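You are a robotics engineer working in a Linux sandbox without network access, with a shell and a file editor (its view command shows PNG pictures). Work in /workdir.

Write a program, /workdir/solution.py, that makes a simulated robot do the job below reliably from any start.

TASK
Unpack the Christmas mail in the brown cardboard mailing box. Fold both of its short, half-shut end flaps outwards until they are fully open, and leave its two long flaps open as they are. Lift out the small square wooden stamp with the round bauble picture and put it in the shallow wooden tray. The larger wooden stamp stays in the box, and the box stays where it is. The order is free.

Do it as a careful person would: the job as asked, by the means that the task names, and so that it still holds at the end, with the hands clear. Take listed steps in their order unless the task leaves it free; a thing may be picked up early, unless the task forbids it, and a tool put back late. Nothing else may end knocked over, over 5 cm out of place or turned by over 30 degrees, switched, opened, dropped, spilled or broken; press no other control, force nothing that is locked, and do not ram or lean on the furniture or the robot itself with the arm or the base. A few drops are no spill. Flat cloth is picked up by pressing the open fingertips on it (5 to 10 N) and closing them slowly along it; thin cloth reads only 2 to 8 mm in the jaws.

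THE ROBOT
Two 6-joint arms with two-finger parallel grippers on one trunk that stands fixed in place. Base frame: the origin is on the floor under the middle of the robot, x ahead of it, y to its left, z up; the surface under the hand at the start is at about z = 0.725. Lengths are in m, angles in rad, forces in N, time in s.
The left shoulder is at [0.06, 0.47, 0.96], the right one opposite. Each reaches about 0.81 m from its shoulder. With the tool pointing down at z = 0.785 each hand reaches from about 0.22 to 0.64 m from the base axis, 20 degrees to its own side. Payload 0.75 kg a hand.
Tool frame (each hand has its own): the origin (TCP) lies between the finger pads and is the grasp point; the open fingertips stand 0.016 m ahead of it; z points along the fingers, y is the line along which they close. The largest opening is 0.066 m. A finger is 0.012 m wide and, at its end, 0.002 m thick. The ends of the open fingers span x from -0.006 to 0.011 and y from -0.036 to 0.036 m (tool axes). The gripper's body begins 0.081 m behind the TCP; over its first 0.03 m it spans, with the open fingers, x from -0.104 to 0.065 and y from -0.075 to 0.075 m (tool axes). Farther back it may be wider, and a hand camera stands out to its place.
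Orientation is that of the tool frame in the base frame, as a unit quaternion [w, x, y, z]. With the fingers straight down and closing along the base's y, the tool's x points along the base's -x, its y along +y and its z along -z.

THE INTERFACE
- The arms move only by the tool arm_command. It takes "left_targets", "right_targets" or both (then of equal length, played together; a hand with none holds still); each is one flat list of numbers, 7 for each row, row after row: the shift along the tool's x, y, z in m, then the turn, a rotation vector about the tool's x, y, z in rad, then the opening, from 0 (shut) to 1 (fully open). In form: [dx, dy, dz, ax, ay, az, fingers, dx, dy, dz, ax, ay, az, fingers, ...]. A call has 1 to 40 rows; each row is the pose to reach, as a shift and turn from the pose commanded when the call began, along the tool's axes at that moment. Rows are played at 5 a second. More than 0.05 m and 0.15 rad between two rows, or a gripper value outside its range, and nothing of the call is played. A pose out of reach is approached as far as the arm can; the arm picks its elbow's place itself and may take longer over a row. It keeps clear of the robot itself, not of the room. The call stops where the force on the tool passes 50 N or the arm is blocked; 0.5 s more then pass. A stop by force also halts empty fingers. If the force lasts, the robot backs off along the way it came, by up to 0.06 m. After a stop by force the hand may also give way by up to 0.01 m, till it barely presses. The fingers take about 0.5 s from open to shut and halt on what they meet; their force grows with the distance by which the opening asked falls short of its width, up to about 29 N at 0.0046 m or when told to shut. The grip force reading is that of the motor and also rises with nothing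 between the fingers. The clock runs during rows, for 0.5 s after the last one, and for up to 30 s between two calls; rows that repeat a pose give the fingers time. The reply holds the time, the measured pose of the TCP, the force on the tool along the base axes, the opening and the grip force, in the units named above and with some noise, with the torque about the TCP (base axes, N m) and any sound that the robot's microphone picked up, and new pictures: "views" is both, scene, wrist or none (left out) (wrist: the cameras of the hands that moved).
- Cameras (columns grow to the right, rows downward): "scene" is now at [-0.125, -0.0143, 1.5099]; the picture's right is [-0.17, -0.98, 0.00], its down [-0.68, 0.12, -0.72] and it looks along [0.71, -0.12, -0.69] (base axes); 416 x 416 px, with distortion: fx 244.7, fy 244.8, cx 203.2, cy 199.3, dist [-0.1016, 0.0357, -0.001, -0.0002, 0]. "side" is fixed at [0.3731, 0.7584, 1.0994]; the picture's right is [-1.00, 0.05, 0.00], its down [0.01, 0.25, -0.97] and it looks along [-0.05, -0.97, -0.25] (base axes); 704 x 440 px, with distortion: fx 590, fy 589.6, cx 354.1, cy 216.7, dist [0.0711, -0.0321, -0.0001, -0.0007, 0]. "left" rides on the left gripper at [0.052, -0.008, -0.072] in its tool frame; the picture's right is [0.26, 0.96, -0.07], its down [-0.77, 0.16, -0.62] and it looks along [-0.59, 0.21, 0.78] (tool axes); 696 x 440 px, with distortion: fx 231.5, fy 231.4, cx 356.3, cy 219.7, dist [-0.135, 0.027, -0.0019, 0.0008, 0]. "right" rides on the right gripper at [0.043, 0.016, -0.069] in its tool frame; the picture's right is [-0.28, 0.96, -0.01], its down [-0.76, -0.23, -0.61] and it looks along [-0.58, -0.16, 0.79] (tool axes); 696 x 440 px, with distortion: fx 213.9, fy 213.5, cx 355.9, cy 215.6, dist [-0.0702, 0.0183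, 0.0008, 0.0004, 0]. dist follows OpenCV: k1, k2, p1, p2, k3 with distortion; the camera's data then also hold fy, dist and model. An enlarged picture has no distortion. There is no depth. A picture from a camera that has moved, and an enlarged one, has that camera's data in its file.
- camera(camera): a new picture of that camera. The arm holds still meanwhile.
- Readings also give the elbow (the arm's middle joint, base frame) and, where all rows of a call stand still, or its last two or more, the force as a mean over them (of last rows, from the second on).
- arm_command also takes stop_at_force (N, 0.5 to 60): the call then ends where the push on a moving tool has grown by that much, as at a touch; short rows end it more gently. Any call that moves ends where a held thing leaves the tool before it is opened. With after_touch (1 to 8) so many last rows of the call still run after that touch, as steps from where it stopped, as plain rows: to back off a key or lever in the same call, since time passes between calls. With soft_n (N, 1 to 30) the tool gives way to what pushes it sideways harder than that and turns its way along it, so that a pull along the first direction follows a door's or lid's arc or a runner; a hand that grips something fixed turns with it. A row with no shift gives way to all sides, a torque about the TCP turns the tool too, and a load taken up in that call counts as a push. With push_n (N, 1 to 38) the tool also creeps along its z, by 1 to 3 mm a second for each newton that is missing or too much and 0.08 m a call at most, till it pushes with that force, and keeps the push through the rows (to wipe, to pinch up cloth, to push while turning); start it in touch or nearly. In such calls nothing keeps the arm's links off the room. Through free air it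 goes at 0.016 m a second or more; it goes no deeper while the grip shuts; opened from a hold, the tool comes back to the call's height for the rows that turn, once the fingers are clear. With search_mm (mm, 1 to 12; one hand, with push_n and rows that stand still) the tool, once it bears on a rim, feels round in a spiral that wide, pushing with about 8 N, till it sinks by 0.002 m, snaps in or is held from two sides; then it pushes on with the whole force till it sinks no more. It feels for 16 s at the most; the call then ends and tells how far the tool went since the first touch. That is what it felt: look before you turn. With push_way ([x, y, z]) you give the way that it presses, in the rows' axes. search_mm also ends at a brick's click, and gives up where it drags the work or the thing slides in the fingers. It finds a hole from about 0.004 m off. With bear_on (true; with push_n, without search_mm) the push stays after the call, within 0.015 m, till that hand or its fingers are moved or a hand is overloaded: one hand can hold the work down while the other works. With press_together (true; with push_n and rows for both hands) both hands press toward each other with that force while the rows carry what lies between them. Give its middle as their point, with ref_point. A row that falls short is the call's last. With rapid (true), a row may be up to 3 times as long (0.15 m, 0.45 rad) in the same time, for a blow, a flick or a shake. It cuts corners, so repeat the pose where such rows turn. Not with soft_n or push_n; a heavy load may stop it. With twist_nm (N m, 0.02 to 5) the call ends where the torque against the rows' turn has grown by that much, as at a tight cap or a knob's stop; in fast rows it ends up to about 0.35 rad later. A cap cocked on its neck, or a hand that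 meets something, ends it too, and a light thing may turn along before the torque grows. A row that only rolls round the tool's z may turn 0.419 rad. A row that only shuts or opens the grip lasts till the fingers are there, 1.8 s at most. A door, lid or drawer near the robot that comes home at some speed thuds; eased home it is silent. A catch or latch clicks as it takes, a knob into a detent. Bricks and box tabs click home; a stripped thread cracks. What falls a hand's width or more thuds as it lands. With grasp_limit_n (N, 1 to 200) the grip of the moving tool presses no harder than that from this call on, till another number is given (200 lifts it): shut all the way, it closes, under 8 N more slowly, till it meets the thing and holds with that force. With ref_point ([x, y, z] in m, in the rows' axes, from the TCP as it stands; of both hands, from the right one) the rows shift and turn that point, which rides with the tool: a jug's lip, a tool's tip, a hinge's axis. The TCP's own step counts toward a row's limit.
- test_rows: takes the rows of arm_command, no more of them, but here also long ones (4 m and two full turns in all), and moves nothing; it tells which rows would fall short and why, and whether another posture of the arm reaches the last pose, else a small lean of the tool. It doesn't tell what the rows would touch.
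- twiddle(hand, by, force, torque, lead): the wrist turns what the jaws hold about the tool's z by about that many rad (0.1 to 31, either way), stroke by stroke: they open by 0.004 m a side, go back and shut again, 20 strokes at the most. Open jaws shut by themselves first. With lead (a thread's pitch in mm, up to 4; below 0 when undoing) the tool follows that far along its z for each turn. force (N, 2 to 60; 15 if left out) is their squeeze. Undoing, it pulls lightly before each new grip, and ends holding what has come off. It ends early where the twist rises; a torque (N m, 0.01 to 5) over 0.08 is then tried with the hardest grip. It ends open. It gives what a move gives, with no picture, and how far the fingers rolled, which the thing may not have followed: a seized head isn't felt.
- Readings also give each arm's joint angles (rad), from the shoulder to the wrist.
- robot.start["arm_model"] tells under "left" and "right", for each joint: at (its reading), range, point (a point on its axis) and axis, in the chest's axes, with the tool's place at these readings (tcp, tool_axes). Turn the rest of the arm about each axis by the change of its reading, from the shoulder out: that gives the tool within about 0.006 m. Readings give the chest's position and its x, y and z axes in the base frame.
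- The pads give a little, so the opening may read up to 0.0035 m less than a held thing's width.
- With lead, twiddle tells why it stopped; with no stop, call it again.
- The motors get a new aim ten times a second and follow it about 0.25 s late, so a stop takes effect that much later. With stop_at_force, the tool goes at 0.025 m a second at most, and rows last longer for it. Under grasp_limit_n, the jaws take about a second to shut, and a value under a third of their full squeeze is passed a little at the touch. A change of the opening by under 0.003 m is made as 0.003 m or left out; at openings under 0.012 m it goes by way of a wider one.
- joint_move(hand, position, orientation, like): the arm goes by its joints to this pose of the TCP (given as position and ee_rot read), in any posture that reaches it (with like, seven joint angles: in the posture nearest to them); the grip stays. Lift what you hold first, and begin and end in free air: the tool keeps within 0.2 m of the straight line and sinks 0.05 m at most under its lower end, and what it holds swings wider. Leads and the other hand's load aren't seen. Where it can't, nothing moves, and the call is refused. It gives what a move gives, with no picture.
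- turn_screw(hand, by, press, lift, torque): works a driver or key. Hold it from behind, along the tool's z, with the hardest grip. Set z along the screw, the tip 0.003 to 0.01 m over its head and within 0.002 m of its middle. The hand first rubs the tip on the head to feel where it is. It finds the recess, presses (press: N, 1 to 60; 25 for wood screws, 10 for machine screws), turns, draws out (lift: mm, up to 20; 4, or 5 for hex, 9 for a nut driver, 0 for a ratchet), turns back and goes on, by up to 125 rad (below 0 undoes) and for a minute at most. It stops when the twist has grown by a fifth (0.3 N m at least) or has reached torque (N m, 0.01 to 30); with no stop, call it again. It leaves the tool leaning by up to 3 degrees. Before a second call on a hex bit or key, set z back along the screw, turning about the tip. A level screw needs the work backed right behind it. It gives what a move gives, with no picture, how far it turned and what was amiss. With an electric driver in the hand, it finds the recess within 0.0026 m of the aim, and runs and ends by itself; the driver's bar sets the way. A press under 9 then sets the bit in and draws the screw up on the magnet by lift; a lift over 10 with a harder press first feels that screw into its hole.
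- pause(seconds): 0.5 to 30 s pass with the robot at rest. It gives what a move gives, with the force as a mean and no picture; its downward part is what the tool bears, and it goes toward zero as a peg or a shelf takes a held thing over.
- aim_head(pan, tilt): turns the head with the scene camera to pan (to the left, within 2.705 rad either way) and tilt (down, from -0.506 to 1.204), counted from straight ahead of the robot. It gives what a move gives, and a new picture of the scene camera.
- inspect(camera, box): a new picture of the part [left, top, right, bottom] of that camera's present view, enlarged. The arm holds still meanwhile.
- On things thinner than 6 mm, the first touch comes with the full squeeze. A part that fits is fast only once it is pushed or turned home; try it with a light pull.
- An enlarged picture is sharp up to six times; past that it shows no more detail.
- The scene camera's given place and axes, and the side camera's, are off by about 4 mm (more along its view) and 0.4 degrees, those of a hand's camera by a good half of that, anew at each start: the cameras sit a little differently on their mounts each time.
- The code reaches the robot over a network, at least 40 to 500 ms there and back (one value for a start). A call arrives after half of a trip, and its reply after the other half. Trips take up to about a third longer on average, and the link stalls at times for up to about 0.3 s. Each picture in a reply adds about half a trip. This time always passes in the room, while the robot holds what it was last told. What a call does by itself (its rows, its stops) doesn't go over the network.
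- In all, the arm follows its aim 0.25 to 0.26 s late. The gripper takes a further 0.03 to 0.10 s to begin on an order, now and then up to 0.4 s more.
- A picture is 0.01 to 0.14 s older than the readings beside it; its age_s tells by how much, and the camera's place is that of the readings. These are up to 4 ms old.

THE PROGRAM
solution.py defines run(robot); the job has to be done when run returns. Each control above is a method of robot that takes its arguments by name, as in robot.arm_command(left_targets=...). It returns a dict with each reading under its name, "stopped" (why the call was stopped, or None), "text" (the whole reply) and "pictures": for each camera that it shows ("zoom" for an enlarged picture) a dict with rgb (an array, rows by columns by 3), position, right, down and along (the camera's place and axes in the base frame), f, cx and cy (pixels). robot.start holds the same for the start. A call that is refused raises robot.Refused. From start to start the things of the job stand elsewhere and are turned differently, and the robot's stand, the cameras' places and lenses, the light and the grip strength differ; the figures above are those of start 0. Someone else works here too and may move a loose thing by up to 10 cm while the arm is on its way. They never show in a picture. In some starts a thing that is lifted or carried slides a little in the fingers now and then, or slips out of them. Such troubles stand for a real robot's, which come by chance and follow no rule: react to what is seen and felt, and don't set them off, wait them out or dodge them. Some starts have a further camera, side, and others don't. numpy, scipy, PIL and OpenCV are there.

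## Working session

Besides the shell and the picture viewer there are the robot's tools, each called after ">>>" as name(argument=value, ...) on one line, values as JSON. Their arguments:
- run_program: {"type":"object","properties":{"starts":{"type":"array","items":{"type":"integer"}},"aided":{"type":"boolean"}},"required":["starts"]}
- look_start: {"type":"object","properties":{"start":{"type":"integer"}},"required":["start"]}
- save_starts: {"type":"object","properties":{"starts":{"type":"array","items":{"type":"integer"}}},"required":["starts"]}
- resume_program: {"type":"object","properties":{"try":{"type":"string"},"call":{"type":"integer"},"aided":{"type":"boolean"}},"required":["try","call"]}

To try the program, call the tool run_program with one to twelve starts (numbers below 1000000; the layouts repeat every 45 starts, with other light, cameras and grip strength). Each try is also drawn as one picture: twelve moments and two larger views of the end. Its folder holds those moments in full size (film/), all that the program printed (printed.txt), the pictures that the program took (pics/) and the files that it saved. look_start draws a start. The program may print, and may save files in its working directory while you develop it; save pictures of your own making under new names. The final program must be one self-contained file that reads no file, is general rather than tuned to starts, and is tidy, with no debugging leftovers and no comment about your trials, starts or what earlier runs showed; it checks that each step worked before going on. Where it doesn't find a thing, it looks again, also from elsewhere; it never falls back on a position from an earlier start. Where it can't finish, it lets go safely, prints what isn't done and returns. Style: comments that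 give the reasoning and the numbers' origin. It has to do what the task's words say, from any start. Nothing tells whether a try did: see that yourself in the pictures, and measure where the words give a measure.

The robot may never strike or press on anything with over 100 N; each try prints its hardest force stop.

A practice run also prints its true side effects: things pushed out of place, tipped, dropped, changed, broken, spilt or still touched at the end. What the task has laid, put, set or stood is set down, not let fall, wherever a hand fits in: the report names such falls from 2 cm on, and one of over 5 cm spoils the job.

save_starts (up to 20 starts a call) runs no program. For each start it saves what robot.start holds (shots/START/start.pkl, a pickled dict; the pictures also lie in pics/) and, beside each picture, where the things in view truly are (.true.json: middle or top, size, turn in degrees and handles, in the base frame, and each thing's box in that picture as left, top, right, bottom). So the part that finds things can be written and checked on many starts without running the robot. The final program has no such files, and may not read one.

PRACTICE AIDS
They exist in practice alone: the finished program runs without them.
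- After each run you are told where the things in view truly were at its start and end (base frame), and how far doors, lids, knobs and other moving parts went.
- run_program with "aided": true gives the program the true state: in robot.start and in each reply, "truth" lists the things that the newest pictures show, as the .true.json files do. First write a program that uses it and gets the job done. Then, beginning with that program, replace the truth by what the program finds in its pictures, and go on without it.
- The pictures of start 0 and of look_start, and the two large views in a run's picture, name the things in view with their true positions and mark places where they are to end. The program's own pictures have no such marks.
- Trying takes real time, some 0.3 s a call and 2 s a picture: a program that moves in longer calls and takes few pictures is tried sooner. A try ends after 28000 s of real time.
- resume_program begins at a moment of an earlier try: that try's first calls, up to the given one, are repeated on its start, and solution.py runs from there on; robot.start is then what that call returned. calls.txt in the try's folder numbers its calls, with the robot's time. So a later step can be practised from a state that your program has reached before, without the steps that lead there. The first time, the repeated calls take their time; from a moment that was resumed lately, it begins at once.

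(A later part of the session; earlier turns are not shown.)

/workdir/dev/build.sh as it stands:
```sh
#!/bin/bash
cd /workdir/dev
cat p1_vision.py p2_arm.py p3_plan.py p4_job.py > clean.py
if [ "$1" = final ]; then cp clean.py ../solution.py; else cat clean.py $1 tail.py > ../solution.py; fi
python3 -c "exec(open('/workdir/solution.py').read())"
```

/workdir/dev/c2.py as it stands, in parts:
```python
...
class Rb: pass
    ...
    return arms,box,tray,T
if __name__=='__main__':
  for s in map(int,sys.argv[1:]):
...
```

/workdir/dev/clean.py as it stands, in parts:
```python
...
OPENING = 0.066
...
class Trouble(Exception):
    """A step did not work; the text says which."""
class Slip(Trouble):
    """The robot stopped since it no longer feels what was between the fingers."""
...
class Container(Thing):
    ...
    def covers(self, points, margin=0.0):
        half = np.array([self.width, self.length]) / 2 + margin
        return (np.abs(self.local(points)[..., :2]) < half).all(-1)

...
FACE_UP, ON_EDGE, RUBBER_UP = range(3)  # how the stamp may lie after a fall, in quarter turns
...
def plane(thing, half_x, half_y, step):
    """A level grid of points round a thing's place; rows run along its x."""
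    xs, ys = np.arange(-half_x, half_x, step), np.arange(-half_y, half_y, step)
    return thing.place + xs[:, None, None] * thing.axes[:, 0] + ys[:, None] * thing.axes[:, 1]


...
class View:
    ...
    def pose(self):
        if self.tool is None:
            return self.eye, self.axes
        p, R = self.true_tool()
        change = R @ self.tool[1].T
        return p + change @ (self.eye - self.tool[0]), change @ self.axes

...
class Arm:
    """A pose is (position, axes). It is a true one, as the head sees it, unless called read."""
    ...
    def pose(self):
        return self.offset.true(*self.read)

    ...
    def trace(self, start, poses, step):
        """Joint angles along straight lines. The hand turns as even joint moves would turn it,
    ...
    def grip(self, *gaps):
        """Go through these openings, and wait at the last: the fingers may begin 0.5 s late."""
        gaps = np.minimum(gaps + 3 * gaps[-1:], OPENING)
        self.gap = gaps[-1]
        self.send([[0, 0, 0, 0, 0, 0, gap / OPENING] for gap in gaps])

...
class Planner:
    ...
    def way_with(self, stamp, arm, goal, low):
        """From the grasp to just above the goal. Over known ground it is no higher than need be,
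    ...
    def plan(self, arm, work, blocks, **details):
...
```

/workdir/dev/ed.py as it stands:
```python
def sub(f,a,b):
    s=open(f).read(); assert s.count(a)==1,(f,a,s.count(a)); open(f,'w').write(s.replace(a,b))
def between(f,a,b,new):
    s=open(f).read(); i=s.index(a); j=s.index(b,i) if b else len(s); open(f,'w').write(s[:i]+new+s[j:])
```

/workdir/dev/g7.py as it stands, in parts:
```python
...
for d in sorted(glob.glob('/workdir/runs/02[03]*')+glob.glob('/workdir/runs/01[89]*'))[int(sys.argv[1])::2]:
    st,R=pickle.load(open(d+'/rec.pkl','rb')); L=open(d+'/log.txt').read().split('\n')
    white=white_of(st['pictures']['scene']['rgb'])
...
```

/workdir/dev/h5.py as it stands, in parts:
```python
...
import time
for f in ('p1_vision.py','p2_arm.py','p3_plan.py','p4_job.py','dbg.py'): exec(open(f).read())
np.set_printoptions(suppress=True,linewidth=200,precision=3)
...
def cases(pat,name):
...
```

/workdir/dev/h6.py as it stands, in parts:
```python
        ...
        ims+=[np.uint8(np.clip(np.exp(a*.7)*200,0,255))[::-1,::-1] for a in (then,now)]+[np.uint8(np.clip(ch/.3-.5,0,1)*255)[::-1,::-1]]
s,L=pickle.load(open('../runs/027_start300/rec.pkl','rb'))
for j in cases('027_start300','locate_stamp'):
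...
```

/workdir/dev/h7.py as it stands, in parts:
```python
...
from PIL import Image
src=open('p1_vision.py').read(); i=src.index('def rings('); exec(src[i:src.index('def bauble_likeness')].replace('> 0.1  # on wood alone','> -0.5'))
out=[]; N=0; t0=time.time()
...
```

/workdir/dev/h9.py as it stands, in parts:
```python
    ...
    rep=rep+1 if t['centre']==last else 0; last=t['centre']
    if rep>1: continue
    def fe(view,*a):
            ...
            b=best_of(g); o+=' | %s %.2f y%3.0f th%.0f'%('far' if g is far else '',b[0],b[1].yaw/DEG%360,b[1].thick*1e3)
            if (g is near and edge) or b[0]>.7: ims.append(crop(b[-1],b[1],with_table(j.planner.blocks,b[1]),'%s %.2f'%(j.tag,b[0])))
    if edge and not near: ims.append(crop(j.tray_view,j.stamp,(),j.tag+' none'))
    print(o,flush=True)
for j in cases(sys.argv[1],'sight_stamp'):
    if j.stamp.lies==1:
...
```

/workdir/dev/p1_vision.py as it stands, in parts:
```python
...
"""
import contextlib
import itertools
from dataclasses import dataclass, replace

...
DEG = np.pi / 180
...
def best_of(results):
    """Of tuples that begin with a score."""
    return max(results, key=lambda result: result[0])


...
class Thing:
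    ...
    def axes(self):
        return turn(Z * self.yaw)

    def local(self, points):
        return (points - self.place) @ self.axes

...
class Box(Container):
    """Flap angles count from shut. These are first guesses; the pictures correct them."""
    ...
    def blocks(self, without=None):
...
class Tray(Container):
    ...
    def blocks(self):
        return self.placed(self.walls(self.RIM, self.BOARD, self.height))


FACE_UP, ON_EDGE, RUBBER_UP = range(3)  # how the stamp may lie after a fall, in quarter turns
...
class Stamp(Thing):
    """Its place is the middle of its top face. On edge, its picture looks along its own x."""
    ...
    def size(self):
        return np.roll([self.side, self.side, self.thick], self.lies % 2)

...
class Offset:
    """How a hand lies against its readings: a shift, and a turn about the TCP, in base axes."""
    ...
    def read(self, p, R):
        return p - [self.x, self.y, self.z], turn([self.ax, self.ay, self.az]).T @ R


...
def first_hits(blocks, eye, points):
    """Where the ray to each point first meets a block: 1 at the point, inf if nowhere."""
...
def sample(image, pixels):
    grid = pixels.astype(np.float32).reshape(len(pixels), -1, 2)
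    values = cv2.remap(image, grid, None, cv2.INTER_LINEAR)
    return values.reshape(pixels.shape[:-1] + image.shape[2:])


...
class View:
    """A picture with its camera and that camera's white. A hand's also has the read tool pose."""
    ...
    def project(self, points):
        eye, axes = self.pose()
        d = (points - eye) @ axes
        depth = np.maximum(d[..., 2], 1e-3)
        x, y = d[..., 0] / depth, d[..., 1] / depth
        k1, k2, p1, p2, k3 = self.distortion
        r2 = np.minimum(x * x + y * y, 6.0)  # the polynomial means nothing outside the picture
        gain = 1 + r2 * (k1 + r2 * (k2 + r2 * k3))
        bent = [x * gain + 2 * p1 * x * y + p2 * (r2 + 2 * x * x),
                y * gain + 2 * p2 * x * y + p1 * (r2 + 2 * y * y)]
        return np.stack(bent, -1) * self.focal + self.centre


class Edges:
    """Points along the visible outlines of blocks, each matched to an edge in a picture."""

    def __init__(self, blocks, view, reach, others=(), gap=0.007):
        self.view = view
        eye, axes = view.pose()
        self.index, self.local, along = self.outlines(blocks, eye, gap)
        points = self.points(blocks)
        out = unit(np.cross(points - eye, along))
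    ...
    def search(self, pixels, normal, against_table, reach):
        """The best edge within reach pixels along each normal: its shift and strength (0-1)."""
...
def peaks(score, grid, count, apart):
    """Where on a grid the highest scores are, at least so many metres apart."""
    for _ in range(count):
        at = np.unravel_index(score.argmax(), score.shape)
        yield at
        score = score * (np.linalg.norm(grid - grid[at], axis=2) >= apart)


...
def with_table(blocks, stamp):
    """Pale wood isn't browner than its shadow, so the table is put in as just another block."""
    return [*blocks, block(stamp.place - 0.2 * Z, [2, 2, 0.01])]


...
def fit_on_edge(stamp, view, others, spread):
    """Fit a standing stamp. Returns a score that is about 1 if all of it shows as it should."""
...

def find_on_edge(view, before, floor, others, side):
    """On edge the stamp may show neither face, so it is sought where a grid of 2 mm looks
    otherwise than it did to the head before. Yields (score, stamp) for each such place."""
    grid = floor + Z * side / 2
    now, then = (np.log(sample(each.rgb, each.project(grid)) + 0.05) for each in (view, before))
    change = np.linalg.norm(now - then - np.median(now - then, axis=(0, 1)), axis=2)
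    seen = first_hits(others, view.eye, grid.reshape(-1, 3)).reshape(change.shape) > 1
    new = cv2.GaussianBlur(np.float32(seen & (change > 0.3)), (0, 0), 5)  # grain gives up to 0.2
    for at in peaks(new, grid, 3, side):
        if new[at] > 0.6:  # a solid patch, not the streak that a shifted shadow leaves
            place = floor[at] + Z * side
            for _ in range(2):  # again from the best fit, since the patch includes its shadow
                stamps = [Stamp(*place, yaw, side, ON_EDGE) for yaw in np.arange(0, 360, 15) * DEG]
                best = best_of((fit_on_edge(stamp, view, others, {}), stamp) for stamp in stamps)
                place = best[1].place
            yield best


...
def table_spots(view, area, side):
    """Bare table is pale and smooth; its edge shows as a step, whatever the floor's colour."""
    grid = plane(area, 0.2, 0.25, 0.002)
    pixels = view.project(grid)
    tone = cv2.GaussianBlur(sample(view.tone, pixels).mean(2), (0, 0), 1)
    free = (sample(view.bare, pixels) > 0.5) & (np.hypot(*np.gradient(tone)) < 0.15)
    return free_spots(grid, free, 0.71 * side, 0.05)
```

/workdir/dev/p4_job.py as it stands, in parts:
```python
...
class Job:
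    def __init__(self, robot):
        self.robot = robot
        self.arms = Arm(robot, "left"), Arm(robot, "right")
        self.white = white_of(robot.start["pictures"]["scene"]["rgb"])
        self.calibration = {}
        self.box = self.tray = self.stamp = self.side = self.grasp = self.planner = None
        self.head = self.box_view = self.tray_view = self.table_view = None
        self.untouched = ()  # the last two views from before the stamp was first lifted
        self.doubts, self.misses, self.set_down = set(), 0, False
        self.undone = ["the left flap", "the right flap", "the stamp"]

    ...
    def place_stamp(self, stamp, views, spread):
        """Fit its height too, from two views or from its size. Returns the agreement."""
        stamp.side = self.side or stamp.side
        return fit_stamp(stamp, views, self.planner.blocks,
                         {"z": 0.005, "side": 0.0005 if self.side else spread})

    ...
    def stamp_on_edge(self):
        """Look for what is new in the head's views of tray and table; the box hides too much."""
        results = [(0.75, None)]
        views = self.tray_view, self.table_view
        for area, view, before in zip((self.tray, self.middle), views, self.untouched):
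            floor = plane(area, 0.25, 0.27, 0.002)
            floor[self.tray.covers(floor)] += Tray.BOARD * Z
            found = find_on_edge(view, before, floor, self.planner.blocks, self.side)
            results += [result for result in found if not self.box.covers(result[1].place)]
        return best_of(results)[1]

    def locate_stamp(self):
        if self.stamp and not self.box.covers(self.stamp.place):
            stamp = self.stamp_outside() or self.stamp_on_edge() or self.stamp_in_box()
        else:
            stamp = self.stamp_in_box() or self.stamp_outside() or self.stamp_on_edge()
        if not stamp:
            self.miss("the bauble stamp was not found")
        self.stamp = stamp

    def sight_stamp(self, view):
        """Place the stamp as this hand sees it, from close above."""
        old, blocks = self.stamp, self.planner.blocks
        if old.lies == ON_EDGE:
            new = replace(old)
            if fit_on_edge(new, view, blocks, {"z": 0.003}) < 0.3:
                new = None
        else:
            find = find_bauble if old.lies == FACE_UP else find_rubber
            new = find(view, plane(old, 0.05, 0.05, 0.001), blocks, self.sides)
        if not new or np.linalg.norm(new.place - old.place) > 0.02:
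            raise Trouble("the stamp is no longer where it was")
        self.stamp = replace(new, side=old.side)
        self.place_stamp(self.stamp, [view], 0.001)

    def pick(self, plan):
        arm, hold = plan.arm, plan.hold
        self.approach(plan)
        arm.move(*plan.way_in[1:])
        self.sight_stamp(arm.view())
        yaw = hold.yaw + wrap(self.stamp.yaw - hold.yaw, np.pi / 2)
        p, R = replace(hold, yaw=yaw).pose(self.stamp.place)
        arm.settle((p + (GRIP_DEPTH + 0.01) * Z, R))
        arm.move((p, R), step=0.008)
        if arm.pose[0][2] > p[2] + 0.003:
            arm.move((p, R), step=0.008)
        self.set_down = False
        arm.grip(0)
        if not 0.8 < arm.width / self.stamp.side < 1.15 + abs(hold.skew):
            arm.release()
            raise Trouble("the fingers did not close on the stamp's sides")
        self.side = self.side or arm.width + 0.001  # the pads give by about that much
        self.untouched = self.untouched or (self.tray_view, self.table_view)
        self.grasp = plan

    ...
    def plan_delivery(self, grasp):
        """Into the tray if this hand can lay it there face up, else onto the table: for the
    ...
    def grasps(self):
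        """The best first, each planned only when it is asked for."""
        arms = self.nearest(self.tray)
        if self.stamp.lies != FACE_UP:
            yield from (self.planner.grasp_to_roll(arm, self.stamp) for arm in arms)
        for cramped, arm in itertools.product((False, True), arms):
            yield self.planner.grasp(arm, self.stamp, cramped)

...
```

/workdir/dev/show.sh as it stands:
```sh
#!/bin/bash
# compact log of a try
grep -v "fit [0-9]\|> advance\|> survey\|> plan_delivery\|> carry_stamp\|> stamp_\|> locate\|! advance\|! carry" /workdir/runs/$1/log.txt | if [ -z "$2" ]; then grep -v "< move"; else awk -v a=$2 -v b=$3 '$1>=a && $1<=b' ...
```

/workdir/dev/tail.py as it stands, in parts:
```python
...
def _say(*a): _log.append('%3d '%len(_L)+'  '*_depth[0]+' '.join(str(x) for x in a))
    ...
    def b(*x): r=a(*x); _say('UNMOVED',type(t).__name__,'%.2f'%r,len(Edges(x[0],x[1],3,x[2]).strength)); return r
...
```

View /workdir/dev/v.png

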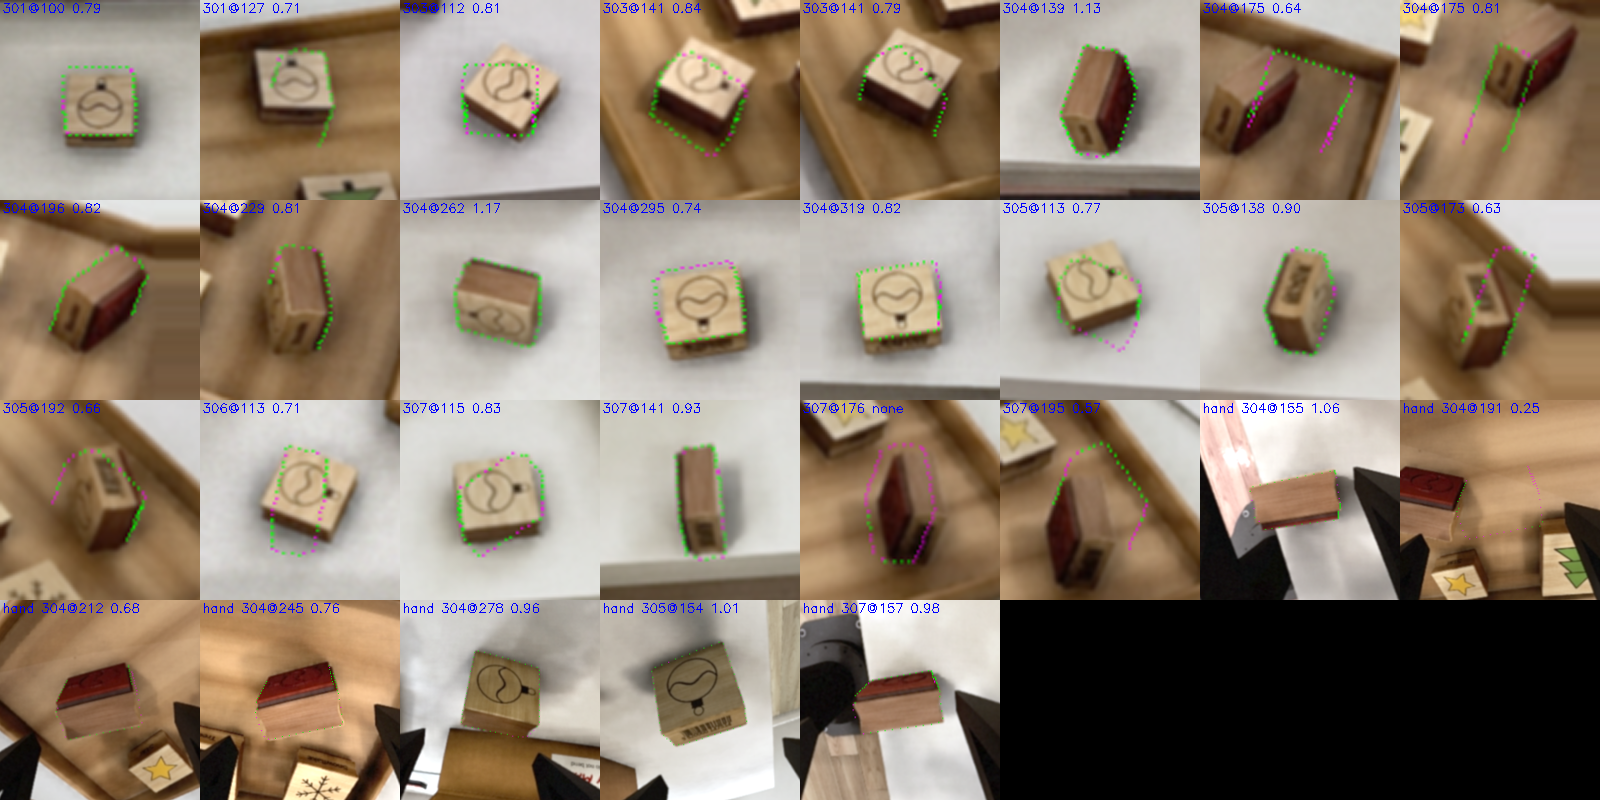

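```bash
cd /workdir/dev; cat > /tmp/e8.py <<'EOF'
from ed import *
f='p1_vision.py'
sub(f,'import contextlib\n','import contextlib\nimport copy\n')
sub(f,'''        return np.stack(bent, -1) * self.focal + self.centre
''','''        return np.stack(bent, -1) * self.focal + self.centre

    def less(self, before):
        """Of two enlarged views from one place: this one, with tone only where it has changed."""
        rows, columns = np.indices(self.tone.shape[:2])
        rays = np.insert((np.dstack([columns, rows]) - self.centre) / self.focal, 2, 1, axis=2)
        earlier = sample(before.tone, before.project(self.eye + rays @ self.axes.T))
        view, change = copy.copy(self), self.tone - earlier
        view.tone = (change - np.median(change, axis=(0, 1))) * (earlier > 0)
        return view
''')
between(f,'def find_on_edge(','    for at in peaks(new','''def find_on_edge(view, floor, others, side):
    """On edge the stamp may show neither face, so it is sought in a view of what has changed,
    over a grid of 2 mm. Yields (score, stamp) for each place that may hold it."""
    grid = floor + Z * side / 2
    changed = np.linalg.norm(sample(view.tone, view.project(grid)), axis=2) > 1  # twice the grain
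    seen = first_hits(others, view.eye, grid.reshape(-1, 3)).reshape(changed.shape) > 1
    new = cv2.GaussianBlur(np.float32(seen & changed), (0, 0), 5)
''')
f='p4_job.py'
sub(f,'find_on_edge(view, before, floor, self.planner.blocks, self.side)','find_on_edge(view.less(before), floor, self.box.blocks(), self.side)')
sub(f,'{"z": 0.003}) < 0.3:','{"z": 0.003}) < 0.5:')
sub('h9.py',"with_table(j.planner.blocks,b[1])","with_table(j.box.blocks(),b[1])")
sub('h9.py',"if (g is near and edge) or b[0]>.7","if (g is near and edge) or b[0]>.85")
sub('h9.py',"for j in cases(sys.argv[1],'sight_stamp'):","for j in cases(sys.argv[1],'sight_stamp') if sys.argv[2:] else ():")
EOF
PYTHONPATH=. python3 /tmp/e8.py; python3 h9.py '02[78]*' | sort -k3,3n | cut -c1-75
```

```text
300@110   tilt  0      3s |  0.93 y360 th24
300@324   tilt  0      5s |  0.76 y  8 th23 | far 0.19 y 30 th23
300@347   tilt  0 tray 6s |  0.58 y195 th23 | far 0.70 y331 th23
300@359   tilt  0 tray 6s | far 0.67 y329 th23
301@100   tilt  0      3s |  0.80 y180 th23
301@114   tilt  0      5s |  0.92 y  1 th22 | far 0.05 y  0 th23
301@127   tilt  0 tray 5s |  0.79 y134 th23
301@140   tilt  0      6s |  0.84 y 61 th24 | far 0.82 y  3 th24
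302@107   tilt  0      3s |  0.69 y138 th23
302@221   tilt  0      2s |  0.70 y345 th24
302@250   tilt  0 tray 5s |  0.47 y181 th23 | far 0.73 y315 th23
303@112   tilt  0      3s |  0.72 y 46 th24
303@141   tilt  0 tray 6s |  0.87 y138 th24 | far 0.53 y133 th23
304@114   tilt  0      2s |  0.67 y 16 th23
304@295   tilt  0      2s |  0.79 y 10 th24
304@319   tilt  0      5s |  0.87 y  9 th22 | far 0.38 y274 th23
304@345   tilt  0 tray 6s |  0.74 y181 th23 | far 0.73 y317 th23
305@113   tilt  0      4s |  0.77 y150 th23
306@113   tilt  0      4s |  0.77 y 69 th23 | far 0.40 y335 th23
306@139   tilt  0 tray 6s |  0.91 y340 th23 | far 0.62 y 67 th23
307@115   tilt  0      4s |  0.83 y217 th23
302@164   tilt172      2s |  0.63 y346 th23
300@201   tilt180      6s |  0.89 y 26 th23 | far 0.35 y 29 th23
300@135   tilt 90      6s |  0.84 y286 th22 | far 0.31 y 43 th23
300@168   tilt 90      6s |  1.06 y355 th23 | far 0.38 y 30 th23
300@226   tilt 90      6s |  1.02 y 84 th21 | far 0.44 y342 th23
300@251   tilt 90      6s |  0.89 y 85 th21 | far 0.43 y 77 th23
302@129   tilt 90      4s |  1.09 y336 th21 | far 0.38 y334 th23
302@186   tilt 90      3s |  1.03 y161 th21
304@139   tilt 90      2s |  1.13 y 82 th23
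304@175   tilt 90 tray 6s |  0.97 y 41 th24
304@196   tilt 90 tray 5s |  0.72 y 54 th22 | far 0.68 y 67 th22
304@229   tilt 90 tray 6s |  0.93 y 90 th24
304@262   tilt 90      4s |  1.17 y164 th24 | far 0.40 y312 th23
305@138   tilt 90      3s |  0.90 y261 th22 | far 0.33 y 44 th23
305@173   tilt 90 tray 6s |  0.65 y 40 th23 | far 0.34 y350 th23
305@192   tilt 90 tray 6s |  0.63 y 40 th23 | far 0.31 y250 th23
307@141   tilt 90      6s |  0.95 y278 th22 | far 0.10 y  1 th23
307@176   tilt 90 tray 6s |  1.02 y268 th21 | far 0.51 y 57 th23
307@195   tilt 90 tray 6s |  1.02 y268 th21 | far 0.57 y244 th23
```

View /workdir/dev/v.png

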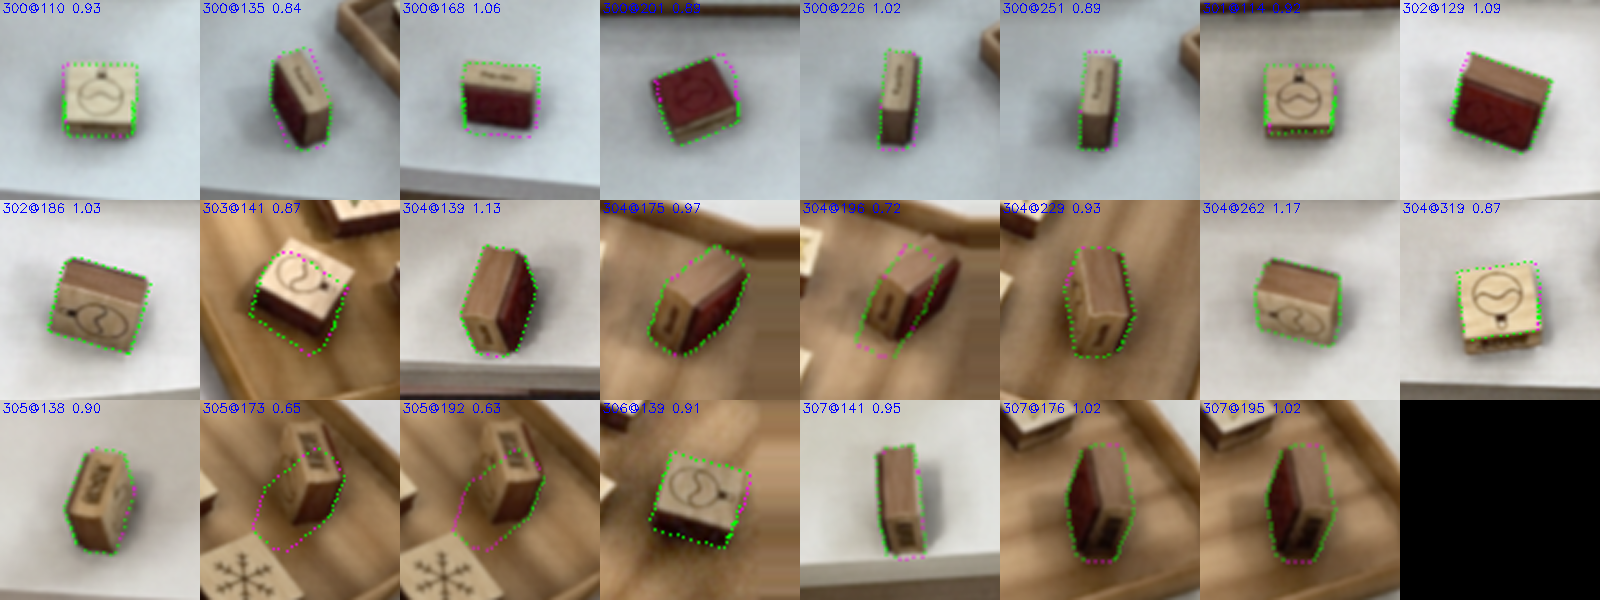

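```bash
cd /workdir/dev; cat > /tmp/e9.py <<'EOF'
from ed import *
f='p1_vision.py'
between(f,'    for at in peaks(new','def free_spots','''    # The patch includes the shadow and may lack the pale top, so fits also begin beside and beyond.
    starts = list(itertools.product((0, 0.012), (-0.008, 0, 0.008), np.arange(0, 360, 20) * DEG))
    for at in peaks(new, grid, 3, 1.5 * side):
        if new[at] > 0.6:  # a solid patch, not the streak that a shifted shadow leaves
            stamps = [Stamp(*floor[at] + [x, y, side], yaw, side, ON_EDGE) for x, y, yaw in starts]
            yield best_of((fit_on_edge(stamp, view, others, {}), stamp) for stamp in stamps)


''')
EOF
PYTHONPATH=. python3 /tmp/e9.py; sed -i 's/if rep>1: continue/if rep>1 or t["tilt"]!=90: continue/' h9.py; python3 h9.py '02[78]*' | cut -c1-75; for s in 304; do ./show.sh 028_start$s | awk '/> deliver/{n++} n>=1' | grep "locate_stamp\|> pick\|> deliver\|! \|< plan_del" | sed 's/TRUE.*\] / /; s/ \. plan//' | grep -v "> deliver" | cut -c1-130; done
```

```text
300@135   tilt 90      12s |  0.85 y286 th22 | far 0.33 y 40 th23
300@168   tilt 90      13s |  0.97 y359 th22 | far 0.42 y 40 th23
300@226   tilt 90      12s |  1.00 y 85 th21 | far 0.23 y 60 th23
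300@251   tilt 90      12s |  1.01 y 85 th21 | far 0.25 y 41 th23
302@129   tilt 90      7s |  1.09 y335 th21
302@186   tilt 90      7s |  1.03 y160 th21
304@139   tilt 90      4s |  1.13 y 82 th24
304@175   tilt 90 tray 7s |  0.96 y 40 th24
304@196   tilt 90 tray 11s |  1.06 y 39 th23 | far 0.29 y179 th23
304@229   tilt 90 tray 6s |  0.76 y 93 th22
304@262   tilt 90      7s |  1.17 y164 th24
305@138   tilt 90      4s |  0.90 y261 th22
305@173   tilt 90 tray 11s |  0.67 y 68 th22 | far 0.62 y116 th24
305@192   tilt 90 tray 11s |  0.65 y 39 th22 | far 0.23 y303 th23
307@141   tilt 90      9s |  0.95 y278 th22 | far 0.06 y181 th23
307@176   tilt 90 tray 10s |  1.03 y268 th21 | far 0.33 y 21 th23
307@195   tilt 90 tray 10s |  1.03 y268 th21 | far 0.32 y 20 th23
115 < locate_stamp Stamp(0.245 0.086 0.813 y173.4 s0.0448)  1s
115 < plan_delivery plan(left -0.0324 [0.249 0.192 0.825] z[-0.077 -0.665 -0.743] ) 1s
115 > pick(left 0.0037 [0.247 0.097 0.81 ] z[-0.077 -0.665 -0.743] [ 1.455 -0.733 0. 0. 0. 0.014 1.466])
148 < locate_stamp Edge(0.237 0.182 0.835 y81.7 s0.0452)  10s
148 < plan_delivery plan(right 0.0181 [ 0.441 -0.285 0.84 ] z[ 0.376 0.281 -0.883] ) 0s
148 > pick(right -0.0105 [0.237 0.175 0.833] z[-0.024 0.478 -0.878] [-1.715 -0.489 0. -0.105 0. 0.016 0. ])
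184 < locate_stamp Edge(0.409 -0.246 0.841 y66.2 s0.0452)  12s
184 < plan_delivery plan(right 0.0111 [0.276 0.044 0.835] z[ 0. 0. -1.] ) 0s
184 > pick(right 0.0177 [ 0.409 -0.246 0.841] z[ 0. 0. -1.] [1.156 0. 0. 0. 0. 0.016 0. ])
191 ! sight_stamp Trouble('the stamp is no longer where it was')
191 ! pick Trouble('the stamp is no longer where it was')
205 < locate_stamp Edge(0.441 -0.270 0.841 y38.5 s0.0452)  12s
205 < plan_delivery plan(right 0.0149 [ 0.296 -0.208 0.842] z[ 0. 0. -1.] ) 0s
205 > pick(right 0.0187 [ 0.441 -0.27 0.841] z[ 0. 0. -1.] [0.671 0. 0. 0. 0. 0.016 0. ])
238 < locate_stamp Edge(0.291 -0.205 0.841 y88.0 s0.0452)  13s
238 < plan_delivery plan(right 0.0085 [0.258 0.031 0.836] z[ 0.198 -0.065 -0.978] ) 1s
238 > pick(right 0.0169 [ 0.291 -0.205 0.841] z[ 0. 0. -1.] [1.536 0. 0. 0. 0. 0.016 0. ])
271 < locate_stamp Edge(0.262 0.034 0.835 y163.9 s0.0452)  11s
271 < plan_delivery plan(left -0.0179 [0.271 0.175 0.816] z[ 0.173 -0.698 -0.695] ) 4s
271 > pick(left 0.0057 [0.253 0.036 0.833] z[ 0.592 -0.17 -0.788] [-0.281 0.663 0. 0. 0. 0.014 -1.466])
296 < locate_stamp Stamp(0.261 0.149 0.813 y190.8 s0.0450)  1s
296 < plan_delivery plan(left 0.0113 [0.245 0.015 0.812] z[ 0.204 0.039 -0.978] ) 16s
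296 > pick(left 0.0110 [0.258 0.148 0.812] z[ 0.204 0.039 -0.978] [-2.952 -0.209 0. 0. 0. 0.016 0. ])
320 < locate_stamp Stamp(0.246 0.010 0.813 y188.0 s0.0447)  1s
320 < plan_delivery plan(right -0.0025 [ 0.42 -0.268 0.819] z[ 0.138 0.019 -0.99 ] ) 4s
320 > pick(right 0.0119 [0.244 0.01 0.812] z[ 0.138 0.019 -0.99 ] [-3.001 -0.14 0. 0. 0. 0.016 0. ])
346 < locate_stamp Stamp(0.419 -0.263 0.819 y190.1 s0.0449)  1s
```

```bash
cd /workdir/dev; cat > h1.py <<'EOF'
# righting a tipped stamp: planner coverage, on the table as real tries saw it
from c2 import *
exec(open('p4_job.py').read())
import re
from PIL import Image
def from_run(d):
    s,L=pickle.load(open(d+'/rec.pkl','rb')); log=open(d+'/log.txt').read()
    i=log.index('> locate_stamp'); n=int(log[:i].rsplit('\n',1)[1].split()[0])
    m=re.findall(r'confirm True.*?box\((.*?)\)tray\((.*?)\)',log[:i])[-1]
    b,t=([float(x.lstrip('yLRFB'))*(DEG if x[0] in 'yLRFB' else 1) for x in q.split()] for q in m)
    rb=Rb(); rb.start=s; j=Job(rb); j.box=Box(*b); j.tray=Tray(t[0],t[1],b[2],*t[2:]); j.planner=Planner(j.box,j.tray)
    j.tray_view,j.table_view=(View(L[k][2]['pictures']['zoom'],j.white) for k in (n-2,n-1))
    j.side=float(re.search(r'locate_stamp Stamp\(.*? s([0-9.]*)',log).group(1))
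    j.stamp=Stamp(*j.box.place+Z*.049,j.box.yaw,j.side)
    return j
if __name__=='__main__':
  T0=time.time()
  for k,d in list(enumerate(sorted(glob.glob('../runs/02[0-8]_*/rec.pkl'))[::-1]))[int(sys.argv[1])::2]:
    if time.time()-T0>480: break
    g=np.random.default_rng(k); t0=time.time(); j=from_run(d[:-8]); box=j.box
    for a in j.arms: a.offset=Offset(*g.normal(0,.005,3),*g.normal(0,2.5*DEG,3))
    near=[p for c,p in table_spots(j.table_view,j.middle,j.side) if -.08<p[1]<.2 and p[0]<box.x]
    st=Stamp(*near[g.integers(len(near))],g.uniform(-3,3),j.side,int(g.integers(1,3))); st.z+=st.size[2]; j.stamp=st
    o='%s lies %d:'%(d[17:-8],st.lies)
    for _ in range(6):
        if not j.stamp.lies: break
        for gr in filter(None,j.grasps()):
            pd=j.plan_delivery(gr)
            if pd: break
        else: o+=' NONE %s'%box.local(j.stamp.place)[:2]; break
        j.stamp=pd.stamp
        o+=' %s%s r%.0f->r%.0f;'%(gr.arm.side[0].upper(),'*' if gr.hold.roll else '',gr.work.room*1e3,pd.work.room*1e3)
    print(o,'%.0fs'%(time.time()-t0),flush=True)
EOF
(timeout 570 python3 h1.py 0 > o1.txt 2>&1 & timeout 570 python3 h1.py 1 > o2.txt 2>&1; wait); cat o1.txt o2.txt
```

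```text
Traceback (most recent call last):
  File "/workdir/dev/h1.py", line 20, in <module>
    g=np.random.default_rng(k); t0=time.time(); j=from_run(d[:-8]); box=j.box
                                                  ~~~~~~~~^^^^^^^^
  File "/workdir/dev/h1.py", line 13, in from_run
    j.side=float(re.search(r'locate_stamp Stamp\(.*? s([0-9.]*)',log).group(1))
                 ^^^^^^^^^^^^^^^^^^^^^^^^^^^^^^^^^^^^^^^^^^^^^^^^^^^^^^^^^^
AttributeError: 'NoneType' object has no attribute 'group'
Traceback (most recent call last):
  File "/workdir/dev/h1.py", line 20, in <module>
    g=np.random.default_rng(k); t0=time.time(); j=from_run(d[:-8]); box=j.box
                                                  ~~~~~~~~^^^^^^^^
  File "/workdir/dev/h1.py", line 13, in from_run
    j.side=float(re.search(r'locate_stamp Stamp\(.*? s([0-9.]*)',log).group(1))
                 ^^^^^^^^^^^^^^^^^^^^^^^^^^^^^^^^^^^^^^^^^^^^^^^^^^^^^^^^^^
AttributeError: 'NoneType' object has no attribute 'group'
```

```bash
cd /workdir/dev; grep -m2 "< locate_stamp" ../runs/028_start307/log.txt | cut -c1-120; sed -i 's/locate_stamp Stamp/locate_stamp None Stamp/' h1.py; (timeout 570 python3 h1.py 0 > o1.txt 2>&1 & timeout 570 python3 h1.py 1 > o2.txt 2>&1; wait); cat o1.txt o2.txt
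```

```text
 90   < locate_stamp None Stamp(0.473 0.191 0.783 y6.9 s0.0470) TRUE [0.472, 0.195, 0.768] [0.757, 0.78] [0.047, 0.047, 
116   < locate_stamp None Stamp(0.332 0.006 0.758 y278.1 s0.0465) TRUE [0.334, 0.008, 0.741] [0.729, 0.753] [0.047, 0.04
307 lies 2: R* r18->r19; L* r20->r20; 2s
305 lies 1: R r20->r20; R* r20->r20; 7s
303 lies 1: R r16->r20; R* r20->r20; 4s
302 lies 2: R* r20->r20; L* r20->r18; 7s
300 lies 1: R* r20->r20; 2s
262 lies 2: L* r20->r20; R* r20->r20; 2s
260 lies 1: L r19->r20; R* r20->r20; 1s
258 lies 2: R* r6->r20; R* r20->r20; 5s
256 lies 2: R* r6->r18; R* r19->r20; 5s
254 lies 2: R* r20->r20; R* r20->r20; 11s
251 lies 1: R* r20->r20; 1s
251 lies 1: L r20->r20; R* r20->r20; 0s
249 lies 1: L* r20->r18; 3s
247 lies 2: L* r20->r20; R* r20->r20; 1s
245 lies 2: R* r13->r20; L* r20->r20; 3s
243 lies 2: R* r20->r20; L* r20->r20; 2s
241 lies 2: R* r20->r9; L* r18->r20; 2s
Traceback (most recent call last):
  File "/workdir/dev/h1.py", line 20, in <module>
    g=np.random.default_rng(k); t0=time.time(); j=from_run(d[:-8]); box=j.box
                                                  ~~~~~~~~^^^^^^^^
  File "/workdir/dev/h1.py", line 13, in from_run
    j.side=float(re.search(r'locate_stamp None Stamp\(.*? s([0-9.]*)',log).group(1))
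                 ^^^^^^^^^^^^^^^^^^^^^^^^^^^^^^^^^^^^^^^^^^^^^^^^^^^^^^^^^^^^^^^
AttributeError: 'NoneType' object has no attribute 'group'
306 lies 1: R r6->r3; R* r17->r20; 3s
304 lies 1: R r20->r-24; L* r9->r-0; 52s
301 lies 1: L r19->r8; R* r7->r20; 10s
301 lies 1: L r20->r-18; L* r6->r20; 12s
263 lies 1: L* r20->r20; 1s
261 lies 2: L* r11->r17; R* r20->r19; 7s
259 lies 1: L r19->r-31; R* r10->r19; 14s
257 lies 1: L r6->r20; L* r20->r20; 1s
255 lies 2: R* r20->r20; L* r20->r20; 2s
253 lies 1: R r20->r20; L* r20->r20; 7s
252 lies 2: R r20->r18; R* r17->r13; R* r13->r20; 9s
250 lies 1: L r20->r20; R* r20->r19; 27s
248 lies 1: L* r12->r19; 1s
246 lies 2: L* r20->r20; R* r20->r19; 4s
244 lies 2: R* r16->r20; L* r20->r20; 3s
242 lies 2: R* r13->r9; L* r9->r20; 3s
Traceback (most recent call last):
  File "/workdir/dev/h1.py", line 20, in <module>
    g=np.random.default_rng(k); t0=time.time(); j=from_run(d[:-8]); box=j.box
                                                  ~~~~~~~~^^^^^^^^
  File "/workdir/dev/h1.py", line 13, in from_run
    j.side=float(re.search(r'locate_stamp None Stamp\(.*? s([0-9.]*)',log).group(1))
                 ^^^^^^^^^^^^^^^^^^^^^^^^^^^^^^^^^^^^^^^^^^^^^^^^^^^^^^^^^^^^^^^
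AttributeError: 'NoneType' object has no attribute 'group'
```

```bash
cd /workdir/dev; cat > /tmp/e10.py <<'EOF'
from ed import *
f='p4_job.py'
sub(f,"        results = [(0.75, None)]\n","        results = [(0.75, None)]  # right fits score about 1; shadows and the like under 0.7\n")
between(f,'    def sight_stamp(self, view):','    def pick(self','''    def sight_stamp(self, view):
        """Place the stamp as this hand sees it, from close above."""
        old, blocks = self.stamp, self.planner.blocks
        if old.lies == ON_EDGE:  # from so near, right fits score 0.65 or more, wrong ones 0.3
            new = replace(old)
            seen = fit_on_edge(new, view, blocks, {"z": 0.003}) > 0.5
        else:
            find = find_bauble if old.lies == FACE_UP else find_rubber
            seen = new = find(view, plane(old, 0.05, 0.05, 0.001), blocks, self.sides)
        if not seen or np.linalg.norm(new.place - old.place) > 0.02:
            raise Trouble("the stamp is no longer where it was")
        self.stamp = replace(new, side=old.side)
        self.place_stamp(self.stamp, [view], 0.001)

''')
sub(f,'''    def locate_stamp(self):
''','''    def locate_stamp(self):
        """A flat stamp has much the outline of a standing one, so its faces are sought first."""
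''')
sub(f,"# the last two views from before the stamp was first lifted","# the views of tray and table from before the stamp was first lifted")
EOF
PYTHONPATH=. python3 /tmp/e10.py
cat > x_drop.py <<'EOF'


# practice only: open the fingers in the middle of the carry out of the box, to try the recovery
_deliver=Job.deliver; _send=Arm.send; _drops=[2]; _armed=[None]; _rng=np.random.default_rng()
def _deliver2(self,plan,check=True):
    arm=plan.arm
    if _drops[0] and check and self.box.covers(arm.pose[0]):
        way=self.planner.way_with(self.stamp,arm,plan.work[0],True); n=len(arm.trace(arm.pose,way,.035))
        _drops[0]-=1; _armed[0]=int(_rng.uniform(.5,.9)*(n+6))
    return _deliver(self,plan,check)
def _send2(self,rows):
    k=_armed[0]
    if k is None: return _send(self,rows)
    if k>=len(rows): _armed[0]-=len(rows); return _send(self,rows)
    _armed[0]=None; rows=np.array(rows[:k+3]); rows[k:,6]=(self.width+.004)/OPENING
    with contextlib.suppress(Slip): _send(self,rows)
    _say('DROP',k,self.pose[0]); self.grip(0)
    if self.holds: self.grip(OPENING)
    raise Slip('practice drop')
Job.deliver=_deliver2; Arm.send=_send2
EOF
./build.sh x_drop.py && awk 'length>100' clean.py; wc -l clean.py
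```

```text
1633 clean.py
```

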